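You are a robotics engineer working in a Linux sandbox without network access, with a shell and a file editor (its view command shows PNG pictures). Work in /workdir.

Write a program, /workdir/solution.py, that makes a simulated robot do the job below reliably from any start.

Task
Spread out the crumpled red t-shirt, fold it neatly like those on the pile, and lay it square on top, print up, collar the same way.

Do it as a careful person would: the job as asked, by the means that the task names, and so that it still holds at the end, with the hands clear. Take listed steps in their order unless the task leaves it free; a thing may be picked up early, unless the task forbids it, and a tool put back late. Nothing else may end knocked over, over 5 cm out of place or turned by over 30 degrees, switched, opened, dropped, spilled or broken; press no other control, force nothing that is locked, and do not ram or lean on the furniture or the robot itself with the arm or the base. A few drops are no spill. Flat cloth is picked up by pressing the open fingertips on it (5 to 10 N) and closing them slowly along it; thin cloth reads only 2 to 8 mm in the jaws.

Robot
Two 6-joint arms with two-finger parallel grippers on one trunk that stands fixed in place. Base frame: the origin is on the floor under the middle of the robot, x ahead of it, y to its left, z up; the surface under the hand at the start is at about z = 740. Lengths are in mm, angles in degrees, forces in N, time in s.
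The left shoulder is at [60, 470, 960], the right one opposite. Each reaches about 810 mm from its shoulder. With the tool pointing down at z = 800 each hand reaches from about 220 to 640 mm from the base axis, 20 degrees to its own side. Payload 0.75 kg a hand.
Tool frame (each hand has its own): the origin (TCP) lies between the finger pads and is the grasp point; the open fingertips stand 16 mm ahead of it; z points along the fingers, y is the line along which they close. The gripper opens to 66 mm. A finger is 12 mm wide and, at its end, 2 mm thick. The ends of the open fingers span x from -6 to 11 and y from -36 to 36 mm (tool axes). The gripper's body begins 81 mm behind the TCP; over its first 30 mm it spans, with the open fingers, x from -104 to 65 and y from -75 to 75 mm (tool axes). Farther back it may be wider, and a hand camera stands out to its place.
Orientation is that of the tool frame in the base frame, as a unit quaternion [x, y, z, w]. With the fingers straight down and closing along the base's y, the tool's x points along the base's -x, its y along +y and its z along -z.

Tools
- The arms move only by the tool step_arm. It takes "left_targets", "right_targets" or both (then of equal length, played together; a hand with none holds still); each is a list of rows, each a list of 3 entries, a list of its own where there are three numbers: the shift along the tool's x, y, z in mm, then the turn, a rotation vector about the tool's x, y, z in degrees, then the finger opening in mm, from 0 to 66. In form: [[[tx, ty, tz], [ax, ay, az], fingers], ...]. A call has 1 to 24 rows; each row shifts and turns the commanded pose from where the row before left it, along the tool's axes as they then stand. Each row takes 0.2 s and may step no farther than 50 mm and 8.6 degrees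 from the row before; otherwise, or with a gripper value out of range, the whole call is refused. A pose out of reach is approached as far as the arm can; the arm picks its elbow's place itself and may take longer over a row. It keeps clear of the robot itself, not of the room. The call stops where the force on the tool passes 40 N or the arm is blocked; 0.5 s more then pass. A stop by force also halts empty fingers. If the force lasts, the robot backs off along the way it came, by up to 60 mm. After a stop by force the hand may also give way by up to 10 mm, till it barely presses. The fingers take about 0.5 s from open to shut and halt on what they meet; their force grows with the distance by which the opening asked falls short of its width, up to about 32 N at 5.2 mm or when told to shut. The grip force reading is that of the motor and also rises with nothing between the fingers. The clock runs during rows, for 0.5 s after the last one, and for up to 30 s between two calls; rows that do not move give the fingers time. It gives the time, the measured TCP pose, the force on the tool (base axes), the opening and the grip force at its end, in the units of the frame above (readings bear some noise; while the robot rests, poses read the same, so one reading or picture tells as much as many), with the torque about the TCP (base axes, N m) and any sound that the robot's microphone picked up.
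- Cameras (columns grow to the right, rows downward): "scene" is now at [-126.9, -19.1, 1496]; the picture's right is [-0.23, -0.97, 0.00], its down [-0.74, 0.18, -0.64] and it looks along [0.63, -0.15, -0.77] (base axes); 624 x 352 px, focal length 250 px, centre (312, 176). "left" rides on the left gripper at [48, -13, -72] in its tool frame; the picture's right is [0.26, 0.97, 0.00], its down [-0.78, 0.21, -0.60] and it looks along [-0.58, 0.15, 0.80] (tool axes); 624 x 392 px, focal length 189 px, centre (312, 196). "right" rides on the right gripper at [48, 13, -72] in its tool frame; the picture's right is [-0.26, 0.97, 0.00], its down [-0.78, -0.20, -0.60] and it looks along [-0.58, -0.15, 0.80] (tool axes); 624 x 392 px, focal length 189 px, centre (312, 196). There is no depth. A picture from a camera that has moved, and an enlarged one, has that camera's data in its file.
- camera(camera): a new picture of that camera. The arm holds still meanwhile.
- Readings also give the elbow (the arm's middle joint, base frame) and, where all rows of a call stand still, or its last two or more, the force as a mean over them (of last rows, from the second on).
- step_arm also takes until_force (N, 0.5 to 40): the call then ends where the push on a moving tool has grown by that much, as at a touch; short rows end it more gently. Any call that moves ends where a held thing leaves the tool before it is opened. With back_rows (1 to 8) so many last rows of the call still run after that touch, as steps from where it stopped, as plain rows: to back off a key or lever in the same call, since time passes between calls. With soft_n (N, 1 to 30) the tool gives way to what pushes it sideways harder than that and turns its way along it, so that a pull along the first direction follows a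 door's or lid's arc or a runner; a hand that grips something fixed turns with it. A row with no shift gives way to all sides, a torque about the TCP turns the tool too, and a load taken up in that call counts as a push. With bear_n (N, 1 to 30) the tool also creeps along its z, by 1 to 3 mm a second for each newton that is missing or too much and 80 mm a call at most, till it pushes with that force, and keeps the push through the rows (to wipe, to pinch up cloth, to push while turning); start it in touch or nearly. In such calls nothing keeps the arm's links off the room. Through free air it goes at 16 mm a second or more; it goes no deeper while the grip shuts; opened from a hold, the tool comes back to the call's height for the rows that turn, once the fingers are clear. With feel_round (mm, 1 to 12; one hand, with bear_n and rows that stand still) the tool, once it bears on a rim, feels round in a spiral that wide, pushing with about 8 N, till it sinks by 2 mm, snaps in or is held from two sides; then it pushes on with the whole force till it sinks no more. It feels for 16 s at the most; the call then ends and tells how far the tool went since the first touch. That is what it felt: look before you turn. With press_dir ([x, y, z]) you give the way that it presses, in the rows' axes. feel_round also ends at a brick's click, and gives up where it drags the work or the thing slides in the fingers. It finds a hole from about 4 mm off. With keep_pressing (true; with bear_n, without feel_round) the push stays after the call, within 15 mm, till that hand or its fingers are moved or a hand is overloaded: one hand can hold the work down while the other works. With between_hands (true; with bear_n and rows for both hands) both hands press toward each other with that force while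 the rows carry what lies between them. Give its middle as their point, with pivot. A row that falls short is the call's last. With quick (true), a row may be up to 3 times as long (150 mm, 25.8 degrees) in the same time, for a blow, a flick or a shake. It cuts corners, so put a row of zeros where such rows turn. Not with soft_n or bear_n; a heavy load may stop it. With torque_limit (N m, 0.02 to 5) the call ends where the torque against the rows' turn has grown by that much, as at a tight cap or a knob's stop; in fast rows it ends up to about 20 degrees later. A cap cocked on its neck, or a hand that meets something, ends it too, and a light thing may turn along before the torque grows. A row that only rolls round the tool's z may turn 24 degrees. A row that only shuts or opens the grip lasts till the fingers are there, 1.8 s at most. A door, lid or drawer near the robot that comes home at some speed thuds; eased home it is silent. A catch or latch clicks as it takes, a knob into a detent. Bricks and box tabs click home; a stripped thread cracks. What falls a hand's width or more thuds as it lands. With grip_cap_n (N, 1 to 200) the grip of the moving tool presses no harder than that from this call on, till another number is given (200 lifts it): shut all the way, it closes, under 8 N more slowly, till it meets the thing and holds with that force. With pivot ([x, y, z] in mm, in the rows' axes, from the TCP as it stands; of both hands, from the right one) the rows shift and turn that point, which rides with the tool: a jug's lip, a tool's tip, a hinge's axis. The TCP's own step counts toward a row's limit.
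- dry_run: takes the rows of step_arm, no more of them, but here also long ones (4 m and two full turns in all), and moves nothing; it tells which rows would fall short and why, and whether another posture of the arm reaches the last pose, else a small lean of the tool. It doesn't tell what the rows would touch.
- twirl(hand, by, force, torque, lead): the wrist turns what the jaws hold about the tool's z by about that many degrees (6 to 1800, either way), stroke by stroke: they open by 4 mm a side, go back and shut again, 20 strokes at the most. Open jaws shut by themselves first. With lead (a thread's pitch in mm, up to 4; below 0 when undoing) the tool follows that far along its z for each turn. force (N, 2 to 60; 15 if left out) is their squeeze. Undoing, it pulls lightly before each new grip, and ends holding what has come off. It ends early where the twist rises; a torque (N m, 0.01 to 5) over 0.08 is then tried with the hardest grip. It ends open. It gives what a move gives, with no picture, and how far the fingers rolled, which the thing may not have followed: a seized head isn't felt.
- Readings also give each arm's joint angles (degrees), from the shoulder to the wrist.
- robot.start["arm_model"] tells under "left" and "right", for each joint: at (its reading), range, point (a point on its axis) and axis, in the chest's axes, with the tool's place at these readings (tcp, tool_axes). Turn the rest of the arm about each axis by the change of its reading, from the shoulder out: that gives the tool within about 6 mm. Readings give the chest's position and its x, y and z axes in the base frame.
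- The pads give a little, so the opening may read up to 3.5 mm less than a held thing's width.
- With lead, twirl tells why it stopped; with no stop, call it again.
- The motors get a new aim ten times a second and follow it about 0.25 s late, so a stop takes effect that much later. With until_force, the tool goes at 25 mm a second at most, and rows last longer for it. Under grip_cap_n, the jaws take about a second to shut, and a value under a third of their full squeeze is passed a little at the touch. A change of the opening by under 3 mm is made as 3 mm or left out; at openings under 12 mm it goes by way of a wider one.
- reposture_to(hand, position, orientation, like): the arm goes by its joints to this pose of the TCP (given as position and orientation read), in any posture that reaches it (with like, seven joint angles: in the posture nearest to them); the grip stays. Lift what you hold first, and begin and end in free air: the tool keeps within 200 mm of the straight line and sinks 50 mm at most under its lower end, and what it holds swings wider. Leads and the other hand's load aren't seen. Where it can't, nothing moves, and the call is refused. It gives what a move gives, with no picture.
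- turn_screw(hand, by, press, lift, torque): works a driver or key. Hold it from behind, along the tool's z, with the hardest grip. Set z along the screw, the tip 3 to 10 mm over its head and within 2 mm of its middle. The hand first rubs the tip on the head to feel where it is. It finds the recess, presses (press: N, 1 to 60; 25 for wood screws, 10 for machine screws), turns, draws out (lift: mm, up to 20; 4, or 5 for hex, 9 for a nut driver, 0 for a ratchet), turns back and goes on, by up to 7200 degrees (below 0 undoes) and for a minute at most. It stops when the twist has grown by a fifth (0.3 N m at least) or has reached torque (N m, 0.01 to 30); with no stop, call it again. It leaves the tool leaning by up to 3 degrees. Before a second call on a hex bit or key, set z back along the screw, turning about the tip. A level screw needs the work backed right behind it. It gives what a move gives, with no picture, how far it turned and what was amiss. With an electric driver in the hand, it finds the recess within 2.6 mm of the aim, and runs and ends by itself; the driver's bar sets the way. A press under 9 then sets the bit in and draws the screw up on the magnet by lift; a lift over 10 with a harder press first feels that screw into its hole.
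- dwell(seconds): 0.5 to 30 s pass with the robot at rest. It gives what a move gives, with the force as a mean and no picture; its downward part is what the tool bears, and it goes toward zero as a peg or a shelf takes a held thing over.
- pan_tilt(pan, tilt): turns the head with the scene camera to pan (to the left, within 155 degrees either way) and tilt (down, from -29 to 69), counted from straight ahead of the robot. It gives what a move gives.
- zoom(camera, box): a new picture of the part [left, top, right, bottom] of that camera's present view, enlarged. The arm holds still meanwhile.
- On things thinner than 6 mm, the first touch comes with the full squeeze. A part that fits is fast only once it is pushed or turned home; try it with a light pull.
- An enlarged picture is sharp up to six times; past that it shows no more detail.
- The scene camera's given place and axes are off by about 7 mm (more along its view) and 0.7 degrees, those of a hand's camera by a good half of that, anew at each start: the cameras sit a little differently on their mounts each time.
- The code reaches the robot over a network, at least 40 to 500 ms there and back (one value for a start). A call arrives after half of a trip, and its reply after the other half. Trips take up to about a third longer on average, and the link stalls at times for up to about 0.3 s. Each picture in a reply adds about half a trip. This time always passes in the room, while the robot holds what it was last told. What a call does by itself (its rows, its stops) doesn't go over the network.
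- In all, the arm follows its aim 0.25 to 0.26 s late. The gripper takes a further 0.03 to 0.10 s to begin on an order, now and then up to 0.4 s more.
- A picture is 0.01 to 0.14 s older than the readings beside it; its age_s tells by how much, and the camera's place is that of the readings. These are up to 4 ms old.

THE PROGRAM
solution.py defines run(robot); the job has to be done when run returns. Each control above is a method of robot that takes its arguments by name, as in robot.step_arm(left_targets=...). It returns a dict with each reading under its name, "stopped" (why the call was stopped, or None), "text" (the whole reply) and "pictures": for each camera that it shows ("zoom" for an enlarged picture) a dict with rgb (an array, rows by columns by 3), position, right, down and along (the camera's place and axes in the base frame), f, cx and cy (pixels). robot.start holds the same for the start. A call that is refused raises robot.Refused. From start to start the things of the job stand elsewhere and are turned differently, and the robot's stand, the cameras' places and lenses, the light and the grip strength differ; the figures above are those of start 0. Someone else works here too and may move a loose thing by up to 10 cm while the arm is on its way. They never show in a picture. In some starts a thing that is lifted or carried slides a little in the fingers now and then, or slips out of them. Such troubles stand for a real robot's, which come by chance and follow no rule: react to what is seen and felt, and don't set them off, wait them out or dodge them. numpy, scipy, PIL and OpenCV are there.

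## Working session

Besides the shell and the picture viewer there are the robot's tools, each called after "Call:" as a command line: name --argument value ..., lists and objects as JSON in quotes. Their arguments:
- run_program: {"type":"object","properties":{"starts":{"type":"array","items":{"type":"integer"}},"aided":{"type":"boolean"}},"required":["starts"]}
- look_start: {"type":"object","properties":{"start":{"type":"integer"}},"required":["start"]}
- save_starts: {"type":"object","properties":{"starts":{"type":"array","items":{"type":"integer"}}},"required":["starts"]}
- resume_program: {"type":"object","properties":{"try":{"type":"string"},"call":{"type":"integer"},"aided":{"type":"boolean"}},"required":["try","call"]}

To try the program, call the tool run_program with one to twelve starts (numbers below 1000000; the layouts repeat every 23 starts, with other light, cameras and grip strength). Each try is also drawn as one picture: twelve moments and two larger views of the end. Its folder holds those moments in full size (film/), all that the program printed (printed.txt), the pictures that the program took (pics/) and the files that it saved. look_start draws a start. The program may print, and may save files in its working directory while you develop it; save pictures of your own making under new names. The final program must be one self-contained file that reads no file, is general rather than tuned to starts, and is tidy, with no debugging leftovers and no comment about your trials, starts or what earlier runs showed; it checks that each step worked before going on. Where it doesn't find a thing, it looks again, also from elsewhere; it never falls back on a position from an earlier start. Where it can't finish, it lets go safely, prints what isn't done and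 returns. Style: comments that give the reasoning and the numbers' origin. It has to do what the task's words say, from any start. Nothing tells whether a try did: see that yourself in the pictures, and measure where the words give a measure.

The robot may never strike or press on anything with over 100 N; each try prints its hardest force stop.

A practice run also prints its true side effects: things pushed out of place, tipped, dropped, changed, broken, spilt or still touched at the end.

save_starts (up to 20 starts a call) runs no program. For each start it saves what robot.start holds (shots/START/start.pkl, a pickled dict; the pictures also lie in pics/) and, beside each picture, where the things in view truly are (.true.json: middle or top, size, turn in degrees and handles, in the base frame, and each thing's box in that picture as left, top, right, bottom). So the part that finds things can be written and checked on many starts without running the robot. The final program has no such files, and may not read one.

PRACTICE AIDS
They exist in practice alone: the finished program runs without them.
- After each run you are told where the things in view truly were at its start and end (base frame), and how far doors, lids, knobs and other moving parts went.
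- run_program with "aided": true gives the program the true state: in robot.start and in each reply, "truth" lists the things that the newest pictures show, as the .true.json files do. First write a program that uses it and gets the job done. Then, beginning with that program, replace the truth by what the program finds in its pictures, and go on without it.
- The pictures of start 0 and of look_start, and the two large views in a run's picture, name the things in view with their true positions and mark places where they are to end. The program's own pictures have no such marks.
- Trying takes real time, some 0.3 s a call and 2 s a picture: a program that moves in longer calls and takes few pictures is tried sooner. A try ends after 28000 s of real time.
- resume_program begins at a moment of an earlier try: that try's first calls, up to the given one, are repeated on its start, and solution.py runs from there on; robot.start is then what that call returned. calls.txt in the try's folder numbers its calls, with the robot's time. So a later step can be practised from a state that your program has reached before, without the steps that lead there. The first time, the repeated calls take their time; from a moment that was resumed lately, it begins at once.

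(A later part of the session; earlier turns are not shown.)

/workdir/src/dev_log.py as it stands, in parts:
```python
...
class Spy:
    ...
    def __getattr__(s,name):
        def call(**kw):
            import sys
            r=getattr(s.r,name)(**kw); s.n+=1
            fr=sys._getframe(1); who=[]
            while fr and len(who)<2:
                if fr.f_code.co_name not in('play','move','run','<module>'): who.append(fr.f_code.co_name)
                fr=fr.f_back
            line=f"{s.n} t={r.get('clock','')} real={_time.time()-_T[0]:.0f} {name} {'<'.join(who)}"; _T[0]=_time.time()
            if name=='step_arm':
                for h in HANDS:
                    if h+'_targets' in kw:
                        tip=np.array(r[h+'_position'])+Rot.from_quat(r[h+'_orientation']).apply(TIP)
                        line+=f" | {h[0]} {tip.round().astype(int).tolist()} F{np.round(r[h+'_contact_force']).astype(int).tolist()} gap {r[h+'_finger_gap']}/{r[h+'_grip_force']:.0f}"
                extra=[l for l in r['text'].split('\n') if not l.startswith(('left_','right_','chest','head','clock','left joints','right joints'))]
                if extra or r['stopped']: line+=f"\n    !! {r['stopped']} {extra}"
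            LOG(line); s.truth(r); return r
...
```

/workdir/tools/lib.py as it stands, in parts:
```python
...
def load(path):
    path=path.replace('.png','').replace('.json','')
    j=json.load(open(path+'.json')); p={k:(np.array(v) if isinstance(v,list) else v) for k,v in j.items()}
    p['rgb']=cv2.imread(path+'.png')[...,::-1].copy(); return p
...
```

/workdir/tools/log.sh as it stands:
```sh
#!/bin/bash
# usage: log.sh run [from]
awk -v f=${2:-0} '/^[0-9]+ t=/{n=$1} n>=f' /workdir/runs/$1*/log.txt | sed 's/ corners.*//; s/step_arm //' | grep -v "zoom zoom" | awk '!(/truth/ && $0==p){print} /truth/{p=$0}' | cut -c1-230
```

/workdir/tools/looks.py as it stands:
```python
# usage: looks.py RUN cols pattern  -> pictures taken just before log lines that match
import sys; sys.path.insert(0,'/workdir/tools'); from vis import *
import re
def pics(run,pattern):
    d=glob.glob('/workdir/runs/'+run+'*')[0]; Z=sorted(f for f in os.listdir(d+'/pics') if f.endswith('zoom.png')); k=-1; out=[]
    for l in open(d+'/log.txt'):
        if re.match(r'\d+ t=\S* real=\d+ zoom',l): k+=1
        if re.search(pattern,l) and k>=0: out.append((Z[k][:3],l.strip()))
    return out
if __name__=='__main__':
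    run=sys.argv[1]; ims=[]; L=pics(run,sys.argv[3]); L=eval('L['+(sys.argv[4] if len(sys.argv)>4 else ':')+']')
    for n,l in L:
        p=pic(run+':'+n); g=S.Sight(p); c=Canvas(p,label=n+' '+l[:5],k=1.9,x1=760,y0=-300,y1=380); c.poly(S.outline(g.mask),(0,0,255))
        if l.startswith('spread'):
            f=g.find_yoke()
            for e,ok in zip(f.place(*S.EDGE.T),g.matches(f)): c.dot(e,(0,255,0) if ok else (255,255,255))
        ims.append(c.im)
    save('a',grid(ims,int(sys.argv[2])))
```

View /workdir/view/a.png

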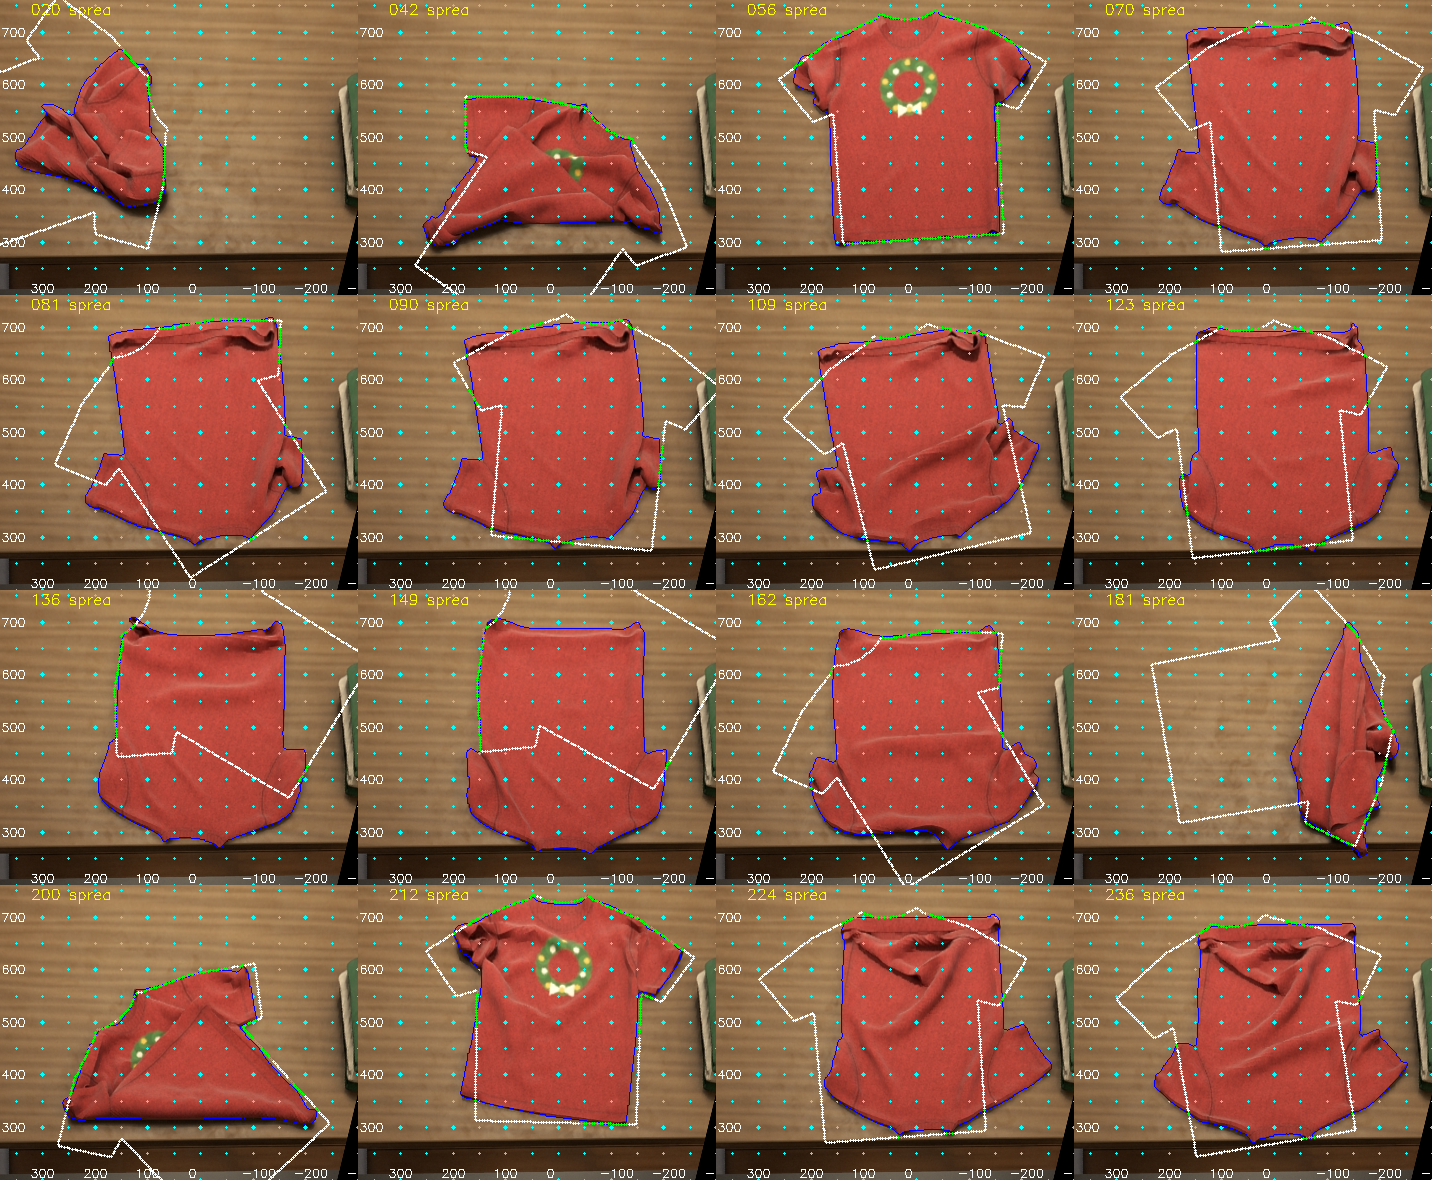

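```bash
cd /workdir; sed -i "s/'head','clock',/'head','clock','stops so far',/" src/dev_log.py; tools/log.sh 037_start20 60 | grep -v "truth\|stops so far" | cut -c1-170 | sed -n 1,30p; python - <<'EOF'
import re,collections,pickle
for r in ('037_start20','037_start10'):
    T=collections.Counter(); R=collections.Counter(); N=collections.Counter(); t0=0
    for l in open(f'/workdir/runs/{r}/log.txt'):
        m=re.match(r'(\d+) t=(\S*) real=(\d+) (\S+) (\S+)',l)
        if m:
            k=m[5].split('<')[0] if m[4]=='step_arm' else m[4]
            if m[2]: T[k]+=float(m[2])-t0; t0=float(m[2])
            R[k]+=int(m[3]); N[k]+=1
    print(r,sum(R.values()),[(k,N[k],round(T[k]),R[k]) for k,_ in R.most_common(9)])
d=pickle.load(open('/workdir/shots/0/start.pkl','rb')); print([(j['range']) for j in d['arm_model']['left']['joints']] if 'joints' in d['arm_model']['left'] else d['arm_model']['left'])
EOF
```

```text
60 t=102.0 real=20 press_and_shut<pinch | l [322, 108, 743] F[0, 1, 9] gap 36.3/0 | r [361, -168, 742] F[-1, -1, 15] gap 35.9/1
61 t=103.1 real=21 press_and_shut<pinch | l [323, 107, 743] F[-1, 1, 3] gap 0.0/23 | r [355, -168, 742] F[-3, -3, 0] gap 16.6/0
SETBACK spread_out a move ended early: stopped in row 3 (right hand): the force on the tool passed its limit at 40 N (the readings are from after the stop); the commanded
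62 t=104.0 real=20 let_go<set_down | l [324, 107, 743] F[2, -4, 1] gap 30.0/0 | r [355, -168, 742] F[-3, -2, 1] gap 30.0/0
63 t=108.0 real=22 step_aside<let_go | l [293, 469, 974] F[2, 1, -5] gap 40.0/0 | r [306, -468, 976] F[8, 0, -1] gap 40.0/0
pile at [ 472. -356.] 4
hem
spread 1 area 0.91 print 0.0
line [707.  17.] -172.0 u -246.0 176.0 v 420.0 wide 319.0 neck 0.0
66 t=112.1 real=5 pinch<free_sleeves | l [315, 102, 796] F[2, -2, 3] gap 35.9/0 | r [365, -171, 793] F[1, 1, 4] gap 35.9/0
68 t=113.4 real=8 press_and_shut<pinch | l [316, 101, 743] F[1, -1, 9] gap 35.9/0 | r [362, -174, 742] F[1, 0, 10] gap 35.9/0
69 t=114.5 real=19 press_and_shut<pinch | l [317, 100, 744] F[-1, 2, 4] gap 0.0/25 | r [358, -173, 741] F[2, 2, 1] gap 5.9/0
SETBACK spread_out a move ended early: stopped in row 3 (right hand): the force on the tool passed its limit at 40 N (the readings are from after the stop); the commanded
70 t=115.9 real=25 let_go<set_down | l [317, 100, 744] F[-3, 3, 0] gap 30.0/0 | r [358, -174, 742] F[-2, -1, 1] gap 30.0/0
71 t=120.2 real=24 step_aside<let_go | l [294, 468, 973] F[1, -1, -6] gap 40.0/0 | r [305, -468, 977] F[2, 1, -5] gap 40.0/0
pile at [ 472. -356.] 4
hem
spread 1 area 0.91 print 0.0
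line [703.  23.] -170.5 u -248.0 176.0 v 421.0 wide 319.0 neck 0.0
74 t=124.2 real=4 pinch<free_sleeves | l [309, 96, 793] F[1, -1, 3] gap 35.9/0 | r [366, -174, 792] F[1, 1, 3] gap 35.9/0
76 t=125.6 real=8 press_and_shut<pinch | l [308, 97, 744] F[0, -1, 8] gap 35.9/0 | r [362, -176, 742] F[2, 1, 3] gap 35.9/0
77 t=126.3 real=12 press_and_shut<pinch | l [309, 97, 743] F[1, 0, 11] gap 35.9/0 | r [362, -176, 742] F[0, -3, 15] gap 36.3/1
78 t=127.5 real=19 press_and_shut<pinch | l [311, 97, 744] F[4, -2, 14] gap 0.0/26 | r [355, -175, 741] F[-6, -3, 23] gap 0.0/24
79 t=129.1 real=19 pinch<free_sleeves | l [317, 94, 795] F[2, -2, 3] gap 35.9/0 | r [367, -168, 792] F[1, 0, 3] gap 35.9/0
80 t=130.3 real=8 press_and_shut<pinch | l [316, 95, 744] F[0, -2, 9] gap 35.9/0 | r [366, -168, 742] F[1, 1, 4] gap 35.9/0
81 t=131.1 real=14 press_and_shut<pinch | l [317, 94, 743] F[-1, 1, 10] gap 35.9/0 | r [367, -167, 742] F[1, -1, 10] gap 35.9/0
82 t=132.2 real=22 press_and_shut<pinch | l [320, 95, 744] F[0, 1, 14] gap 3.0/33 | r [369, -166, 742] F[2, 0, 13] gap 0.0/25
83 t=133.8 real=30 pinch<free_sleeves | r [372, -161, 792] F[1, 1, 3] gap 35.9/0
84 t=135.0 real=22 press_and_shut<pinch | r [370, -161, 744] F[1, 0, 7] gap 35.9/0
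85 t=136.2 real=33 press_and_shut<pinch | r [370, -160, 744] F[1, -1, 9] gap 1.5/33
037_start20 6652 [('carry', 95, 259, 3027), ('press_and_shut', 102, 129, 1318), ('pinch', 48, 154, 569), ('step_aside', 40, 130, 546), ('wipe_off', 14, 39, 426), ('let_go', 24, 30, 326), ('zoom', 134, 0, 180), ('set_down', 5, 18, 178), ('move_pile', 12, 45, 74)]
037_start10 3432 [('carry', 33, 104, 1454), ('press_and_shut', 45, 75, 707), ('step_aside', 20, 74, 414), ('pinch', 21, 89, 229), ('let_go', 13, 15, 211), ('wipe_off', 5, 15, 200), ('zoom', 63, 0, 138), ('set_down', 1, 4, 68), ('calibrate', 2, 7, 7)]
{'at': [51.75, 16.15, 0.0, 70.67, 0.04, 93.9, 51.66], 'range': [[-175.0, 175.0], [-104.0, 70.0], [0.0, 0.0], [2.0, 178.0], [-175.0, 175.0], [-105.0, 126.0], [-175.0, 175.0]], 'point': [[60.0, 470.0, -48.1], [60.0, 470.0, 0.0], [60.0, 470.0, 0.0], [147.1, 359.5, 271.6], [270.7, 202.7, 282.7], [332.5, 124.3, 288.2], [331.6, 125.3, 183.5]], 'axis': [[0.0, 0.0, -1.0], [0.7854, 0.619, 0.0], [0.0, 0.0, 0.0], [0.7854, 0.619, 0.0], [-0.6181, 0.7841, -0.0555], [0.7854, 0.619, -0.0007], [0.0083, -0.0095, 0.9999]], 'slides': [False, False, False, False, False, False, False], 'tcp': [330.9, 126.2, 88.5], 'tool_axes': [[-1.0, 0.0009, 0.0075], [0.0009, 1.0, 0.0095], [-0.0075, 0.0095, -0.9999]]}
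```

```bash
cd /workdir && grep -v "truth\|^[0-9]* t=\|^hem corners\|^span\|stops so far" runs/037_start20/log.txt | cut -c1-200 | sed -n '/^fold at/,/SETBACK lay/p' | head -30; python tools/looks.py 037_start20 4 '^fold at|^strip|^packet|^length'
```

```text
fold at -80.49999999999999 151.50000000000003 more -3.0000000000000284
fold at -80.28476131136898 98.21547043450875 more 13.000463491755454
   widths [(20, -78, 126), (75, -111, 115), (130, -72, 100), (185, -71, 93), (240, -80, 88), (295, -87, 91), (350, -90, 86), (405, 0, 0)]
strip [671.  15.] -174.8 length 396.0 top 91.0 all 129.0
hem left 115.67048694848192 64.4087857381476
hem right 128.95862588730427 2.3072788870559173
   widths [(20, -40, 35), (75, -95, 77), (130, -84, 85), (185, -77, 88), (240, -82, 85), (295, -88, 89), (350, -87, 88), (405, -56, 0)]
strip [682.  -6.] -178.7 length 411.0 top 89.0 all 96.0
hem left 95.99814786029425 72.08726197676808
hem right 76.09514127615827 70.11246219011873
   widths [(20, -42, 33), (75, -95, 76), (130, -84, 85), (185, -77, 88), (240, -83, 84), (295, -88, 89), (350, -89, 88), (405, -57, 53)]
strip [683.  -7.] -178.8 length 410.0 top 89.0 all 97.0
demand the sides are not folded in neatly True
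length 392.5 back 78.32922026766596 hem [552.26299056  -5.2344722 ] end [598.75238302  -4.24130137]
packet [530. -12.] 10.2 [201. 181.] out 22.617181675911098 print 3832.0
demand the packet is not neat False
pile at [ 474. -364.] 6
pile at [ 462. -296.] 25
packet [530. -12.] 10.2 [202. 181.] out 22.84390821867582 print 3836.0
demand the packet is not neat False
tail 141.14345355544913 grip [579.63524688  -2.55591214] span 143.729167655426
pile at [ 462. -296.] 25
SETBACK lay_on_pile a move ended early: stopped in row 8 (left hand): the held thing left the tool; the commanded pose is now the measured one
```

View /workdir/view/a.png

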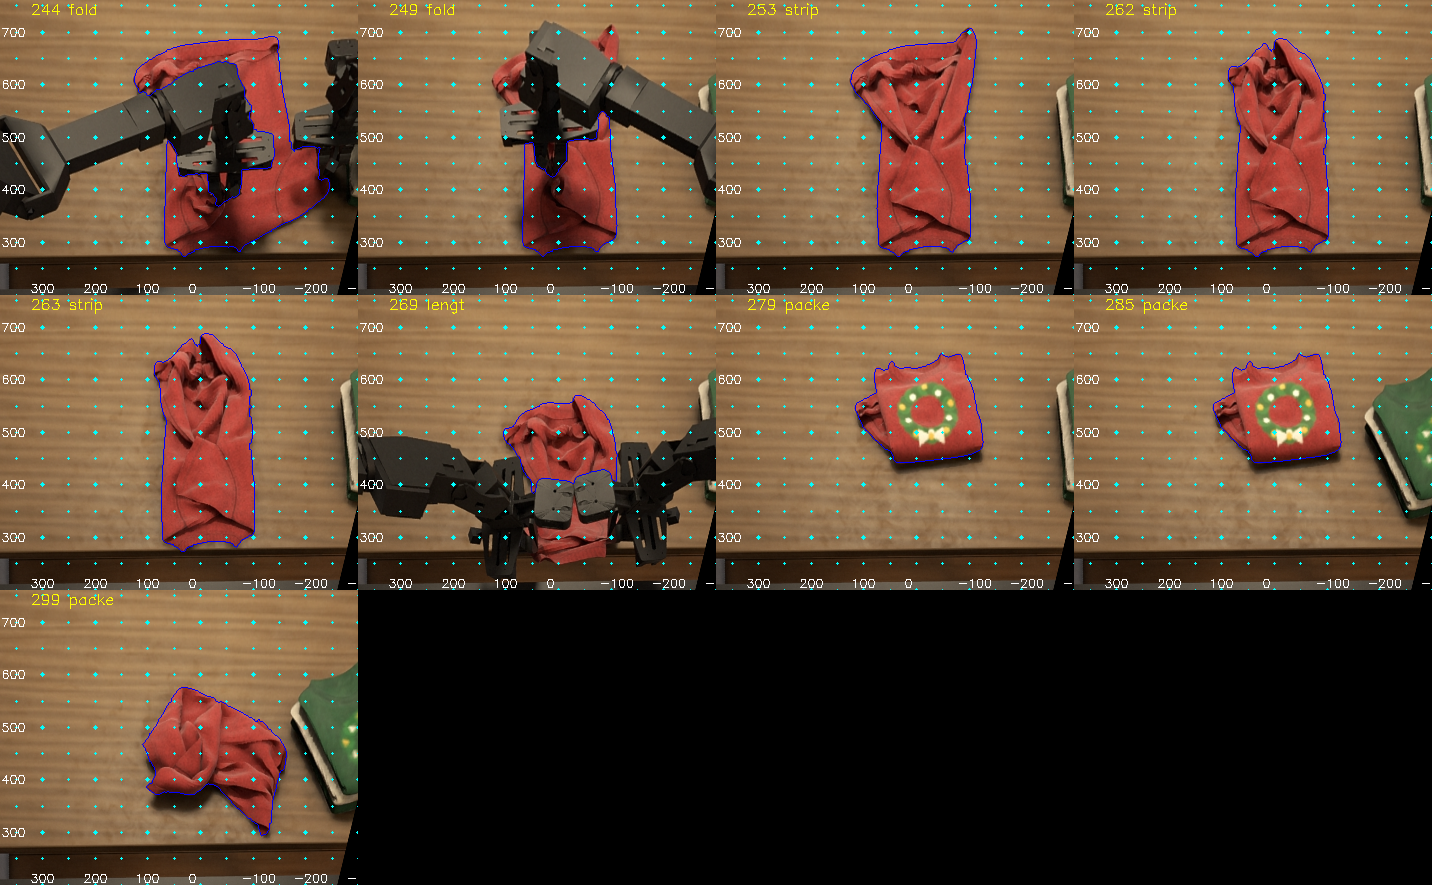

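```bash
cd /workdir && n=$(grep -n "^length" runs/037_start20/log.txt | head -1 | cut -d: -f1); sed -n "$((n-12)),$((n+62))p" runs/037_start20/log.txt | grep -v "stops so far\|zoom zoom" | sed 's/ corners.*//; s/step_arm //' | awk '!(/truth/ && $0==p){print} /truth/{p=$0}' | cut -c1-165; echo; tools/log.sh 037_start10 36 | sed -n 1,22p | cut -c1-165
```

```text
     truth [[604, 88, 742], [641, -1, 757], [378, 49, 753], [368, -28, 760]] neck [294, -10, 742] open 0.42 top 790.0
229 t=395.5 real=3 press_and_shut<pinch | l [299, 56, 745] F[-2, 6, 12] gap 34.8/0 | r [319, -85, 747] F[1, -6, 17] gap 35.5/2
     truth [[604, 88, 742], [641, -1, 757], [378, 49, 753], [367, -28, 760]] neck [294, -10, 742] open 0.42 top 790.0
230 t=396.7 real=11 press_and_shut<pinch | l [301, 54, 746] F[-4, 6, 10] gap 2.2/34 | r [319, -84, 747] F[-2, -2, 12] gap 4.4/34
     truth [[592, 95, 742], [642, -3, 755], [368, 44, 753], [356, -31, 760]] neck [287, -12, 746] open 0.42 top 789.0
231 t=398.2 real=18 carry<fold_in_half | l [227, 49, 850] F[4, -8, -4] gap 2.2/33 | r [239, -82, 853] F[4, 8, -3] gap 4.1/33
     truth [[478, 99, 743], [532, -27, 755], [274, 39, 800], [270, -33, 811]] neck [205, -15, 843] open 0.4 top 865.0
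     truth [[479, 99, 743], [532, -27, 755], [274, 39, 801], [269, -33, 811]] neck [205, -15, 844] open 0.4 top 865.0
length 392.5 back 78.32922026766596 hem [552.26299056  -5.2344722 ] end [598.75238302  -4.24130137]
233 t=399.6 real=15 carry<steer | l [292, 62, 868] F[-6, 8, -1] gap 1.9/32 | r [303, -83, 866] F[-5, -5, 2] gap 4.1/33
     truth [[479, 99, 742], [532, -27, 755], [353, 33, 793], [331, -34, 813]] neck [280, -7, 869] open 0.33 top 879.0
234 t=400.9 real=17 carry<steer | l [408, 61, 861] F[-8, 8, -1] gap 1.9/33 | r [421, -79, 861] F[-7, -6, 0] gap 4.1/33
     truth [[479, 99, 743], [532, -27, 755], [424, 36, 773], [426, -32, 798]] neck [397, -5, 865] open 0.26 top 873.0
235 t=402.1 real=15 carry<steer | l [505, 65, 832] F[-11, 9, 0] gap 1.9/33 | r [519, -78, 832] F[-9, -6, 1] gap 4.1/33
     truth [[482, 103, 743], [539, -26, 757], [473, 34, 765], [498, -32, 773]] neck [500, -2, 839] open 0.23 top 845.0
236 t=403.3 real=15 carry<steer | l [568, 65, 793] F[-15, 10, 0] gap 1.9/33 | r [580, -77, 791] F[-14, -8, 2] gap 4.1/34
     truth [[502, 108, 747], [569, -24, 754], [511, 35, 762], [538, -31, 761]] neck [567, 0, 804] open 0.22 top 806.0
237 t=404.5 real=17 carry<steer | l [598, 64, 764] F[4, -4, 2] gap 1.9/32 | r [606, -76, 762] F[-10, -4, 4] gap 4.1/33
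     truth [[527, 109, 763], [581, -25, 749], [532, 34, 762], [559, -32, 759]] neck [597, 0, 779] open 0.22 top 788.0
     truth [[527, 109, 763], [581, -25, 749], [533, 34, 762], [559, -32, 759]] neck [597, 0, 779] open 0.23 top 788.0
239 t=406.3 real=17 wipe_off<fold_in_half | l [629, 77, 767] F[-2, 0, -5] gap 24.1/0 | r [646, -85, 781] F[-5, -4, -1] gap 24.1/0
     truth [[520, 109, 757], [580, -25, 753], [529, 34, 763], [556, -32, 763]] neck [626, 3, 742] open 0.25 top 786.0
240 t=409.7 real=3 step_aside<wipe_off | l [300, 468, 973] F[8, 0, 1] gap 40.0/0 | r [310, -465, 977] F[6, 0, 1] gap 40.3/0
packet [530. -12.] 10.2 [201. 181.] out 22.617181675911098 print 3832.0
demand the packet is not neat False
pile at [ 474. -364.] 6
243 t=413.9 real=4 move_pile<lay_on_pile | r [492, -492, 779] F[1, -1, 2] gap 65.9/0
244 t=417.1 real=5 move_pile<lay_on_pile | r [502, -395, 760] F[-10, 1, 3] gap 65.9/0
245 t=421.7 real=5 move_pile<lay_on_pile | r [308, -469, 978] F[7, -2, 1] gap 40.0/0
pile at [ 462. -296.] 25
packet [530. -12.] 10.2 [202. 181.] out 22.84390821867582 print 3836.0
demand the packet is not neat False
tail 141.14345355544913 grip [579.63524688  -2.55591214] span 143.729167655426
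248 t=425.2 real=3 pinch<lay_on_pile | l [560, 78, 801] F[-10, 8, 3] gap 65.9/0 | r [602, -84, 801] F[-4, -2, 1] gap 65.9/0
250 t=426.5 real=7 press_and_shut<pinch | l [565, 74, 756] F[-10, 8, 7] gap 65.9/0 | r [601, -81, 752] F[-3, -3, 8] gap 65.9/0
     truth [[521, 112, 749], [580, -25, 750], [529, 34, 763], [557, -32, 759]] neck [628, 2, 742] open 0.26 top 786.0
251 t=427.8 real=25 press_and_shut<pinch | l [571, 65, 748] F[-8, 8, 7] gap 20.4/0 | r [603, -68, 748] F[3, 4, 7] gap 7.8/5
     truth [[542, 98, 744], [581, -25, 748], [534, 31, 760], [559, -35, 755]] neck [632, -5, 742] open 0.23 top 789.0
252 t=430.6 real=48 carry<lay_on_pile | l [474, 51, 957] F[0, -2, -6] gap 7.8/9 | r [510, -87, 958] F[0, 3, -5] gap 7.4/5
     truth [[451, 82, 946], [535, 32, 750], [463, 8, 919], [480, -45, 915]] neck [533, -20, 927] open 0.16 top 980.0

36 t=58.1 real=16 carry<shake_out | l [325, 265, 772] F[2, -2, 4] gap 1.7/26 | r [296, -201, 774] F[1, 1, 3] gap 2.3/9
     truth [[320, 266, 769], [517, 43, 754], [298, -205, 777], [544, 124, 741]] neck [470, -115, 742] open 0.54 top 789.0
37 t=59.3 real=7 let_go<shake_out | l [324, 264, 770] F[2, -2, 4] gap 29.6/0 | r [295, -201, 772] F[0, -1, 4] gap 30.2/0
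     truth [[322, 278, 748], [517, 43, 754], [303, -213, 771], [544, 124, 741]] neck [470, -115, 742] open 0.55 top 786.0
38 t=62.4 real=10 step_aside<let_go | l [311, 467, 972] F[1, -1, -6] gap 39.7/0 | r [282, -466, 973] F[2, 0, -5] gap 40.3/0
     truth [[322, 278, 748], [517, 43, 754], [300, -214, 770], [544, 124, 741]] neck [470, -115, 742] open 0.55 top 786.0
spread None area 0.58 print 0.0
yoke [159. 172.] -42 0.53 neck 0.9
40 t=67.3 real=4 pinch<lay_by_shoulders | l [546, 25, 791] F[3, -2, 2] gap 39.7/0 | r [331, -177, 795] F[1, 0, 3] gap 40.3/0
42 t=69.2 real=5 press_and_shut<pinch | l [548, 21, 756] F[2, 0, 12] gap 39.7/0 | r [329, -179, 742] F[2, 1, 3] gap 40.3/0
     truth [[322, 278, 748], [518, 39, 749], [292, -209, 770], [545, 123, 742]] neck [470, -116, 742] open 0.55 top 783.0
43 t=70.3 real=6 press_and_shut<pinch | l [548, 21, 756] F[0, 2, 11] gap 39.7/0 | r [329, -178, 741] F[-1, -3, 12] gap 40.1/0
     truth [[322, 278, 748], [518, 39, 749], [293, -208, 770], [545, 123, 742]] neck [470, -116, 742] open 0.55 top 782.0
44 t=71.8 real=11 press_and_shut<pinch | l [547, 20, 754] F[0, 0, 9] gap 2.3/27 | r [327, -173, 741] F[-3, 2, 17] gap 6.7/9
     truth [[326, 277, 748], [519, 38, 758], [301, -209, 771], [554, 123, 741]] neck [471, -120, 742] open 0.55 top 785.0
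45 t=73.5 real=35 carry<lay_by_shoulders | l [540, 29, 832] F[4, -4, -4] gap 2.1/26 | r [324, -181, 850] F[0, 0, -7] gap 4.8/26
     truth [[323, 233, 747], [496, 27, 801], [288, -211, 873], [565, 57, 758]] neck [450, -99, 799] open 0.43 top 893.0
46 t=76.1 real=44 carry<drape | l [465, 141, 1150] F[-1, 2, -6] gap 2.1/26 | r [435, -146, 1170] F[-8, -10, -10] gap 4.6/26
     truth [[433, 107, 807], [421, -155, 888], [421, -193, 1186], [497, 185, 1087]] neck [470, -6, 1107] open 0.19 top 1204.0
     truth [[449, 104, 807], [414, -194, 896], [421, -193, 1187], [504, 179, 1090]] neck [471, -5, 1108] open 0.18 top 1205.0
48 t=81.5 real=74 carry<drape | l [664, 144, 760] F[5, -3, 1] gap 2.1/26 | r [637, -140, 764] F[2, 2, 3] gap 4.2/26
     truth [[307, 145, 743], [370, -163, 753], [622, -193, 780], [620, 184, 741]] neck [634, -10, 742] open 0.71 top 796.0
```

```bash
cd /workdir && tools/log.sh 037_start20 252 | grep -v "stops so far" | sed -n 1,14p | cut -c1-165; echo; tools/log.sh 037_start10 52 | sed -n 1,16p | cut -c1-165; echo;  grep -n "held thing" runs/037_start20/log.txt | cut -c1-60; n=$(grep -n "held thing" runs/037_start20/log.txt | sed -n 3p | cut -d: -f1); sed -n "$((n-16)),$((n+2))p" runs/037_start20/log.txt | grep -v "stops so far\|zoom zoom\|truth" | cut -c1-165
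```

```text
252 t=430.6 real=48 carry<lay_on_pile | l [474, 51, 957] F[0, -2, -6] gap 7.8/9 | r [510, -87, 958] F[0, 3, -5] gap 7.4/5
     truth [[451, 82, 946], [535, 32, 750], [463, 8, 919], [480, -45, 915]] neck [533, -20, 927] open 0.16 top 980.0
     truth [[450, 82, 947], [532, 33, 750], [463, 8, 919], [480, -45, 915]] neck [532, -20, 927] open 0.16 top 981.0
pile at [ 462. -296.] 25
254 t=433.4 real=43 carry<steer | l [369, -137, 996] F[0, 3, -2] gap 0.0/19 | r [446, -308, 992] F[-1, 0, -1] gap 4.4/33
     truth [[317, -110, 747], [422, -129, 752], [448, -263, 871], [428, -277, 911]] neck [485, -303, 931] open 0.21 top 1010.0
SETBACK lay_on_pile a move ended early: stopped in row 8 (left hand): the held thing left the tool; the commanded pose is now the measured one
255 t=434.4 real=9 let_go<set_down | l [370, -137, 997] F[-2, 8, -1] gap 30.0/0
     truth [[317, -110, 747], [422, -129, 752], [448, -262, 872], [428, -277, 911]] neck [485, -303, 931] open 0.21 top 1010.0
256 t=438.2 real=39 step_aside<let_go | l [299, 465, 978] F[1, 0, -1] gap 40.0/0
     truth [[317, -110, 747], [422, -129, 752], [448, -262, 872], [428, -277, 911]] neck [485, -303, 931] open 0.21 top 1011.0
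257 t=441.9 real=45 set_down<attempt | r [400, 29, 784] F[3, 1, 3] gap 4.4/33
     truth [[315, -102, 745], [448, -90, 746], [483, 29, 780], [536, -38, 741]] neck [404, 89, 764] open 0.28 top 806.0
258 t=443.1 real=13 let_go<set_down | r [399, 30, 784] F[0, -1, 2] gap 30.3/0

52 t=90.5 real=5 pinch<lay_by_hem | l [338, 140, 792] F[2, -1, 3] gap 30.0/0 | r [367, -135, 796] F[2, 1, 4] gap 30.2/0
     truth [[307, 145, 742], [370, -163, 753], [613, -197, 762], [620, 184, 741]] neck [634, -10, 742] open 0.73 top 781.0
54 t=92.5 real=7 press_and_shut<pinch | l [338, 141, 745] F[0, 0, 9] gap 29.8/0 | r [364, -137, 742] F[1, 2, 7] gap 30.2/0
     truth [[307, 142, 742], [369, -159, 747], [613, -197, 762], [620, 184, 741]] neck [634, -10, 742] open 0.73 top 781.0
55 t=94.5 real=34 press_and_shut<pinch | l [338, 139, 744] F[1, -3, 12] gap 4.2/8 | r [365, -137, 741] F[0, 0, 9] gap 0.0/20
     truth [[311, 151, 744], [363, -145, 750], [613, -198, 762], [620, 184, 741]] neck [635, -10, 742] open 0.71 top 781.0
56 t=96.4 real=43 pinch<lay_by_hem | r [370, -127, 794] F[2, 2, 3] gap 30.0/0
     truth [[311, 151, 744], [365, -157, 751], [613, -198, 762], [620, 184, 741]] neck [635, -10, 742] open 0.71 top 781.0
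57 t=98.0 real=34 press_and_shut<pinch | r [367, -130, 742] F[0, 2, 6] gap 30.0/0
     truth [[311, 151, 744], [366, -153, 747], [613, -198, 762], [620, 184, 741]] neck [635, -10, 742] open 0.71 top 781.0
58 t=99.1 real=21 press_and_shut<pinch | r [367, -131, 742] F[-3, -3, 9] gap 29.8/0
59 t=101.1 real=40 press_and_shut<pinch | r [369, -132, 741] F[-2, -4, 11] gap 1.7/2
     truth [[311, 151, 744], [361, -144, 748], [613, -198, 762], [620, 184, 741]] neck [635, -10, 742] open 0.71 top 781.0
60 t=103.0 real=32 carry<lay_by_hem | l [371, 145, 837] F[-2, 2, -6] gap 4.2/8 | r [398, -141, 837] F[0, -1, -5] gap 0.0/20
     truth [[348, 159, 835], [344, -116, 750], [612, -201, 761], [620, 184, 741]] neck [635, -10, 742] open 0.67 top 847.0
SETBACK spread_out the cloth has slipped from the right hand

728:    !! stopped in row 8 (left hand): the held thing left
730:SETBACK lay_on_pile a move ended early: stopped in row 8
1141:    !! stopped in row 6 (right hand): the held thing le
1143:SETBACK spread_out a move ended early: stopped in row 6
389 t=665.0 real=5 step_arm press_and_shut<pinch | r [422, 66, 748] F[-4, -7, 11] gap 36.3/0
390 t=666.2 real=7 step_arm press_and_shut<pinch | r [421, 69, 747] F[-10, -14, 8] gap 0.0/24
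391 t=667.8 real=7 step_arm pinch<shake_out | r [417, 71, 787] F[2, 2, 2] gap 35.9/0
392 t=668.7 real=4 step_arm press_and_shut<pinch | r [419, 72, 749] F[-4, -7, 10] gap 35.9/0
393 t=669.9 real=7 step_arm press_and_shut<pinch | r [417, 73, 748] F[-1, -1, 7] gap 1.9/33
394 t=672.2 real=14 step_arm carry<stretch | l [435, 197, 1106] F[2, -2, 2] gap 1.5/33 | r [452, -60, 921] F[-7, -7, -3] gap 0.0/26
SETBACK spread_out a move ended early: stopped in row 6 (right hand): the held thing left the tool; the commanded pose is now the measured one
```

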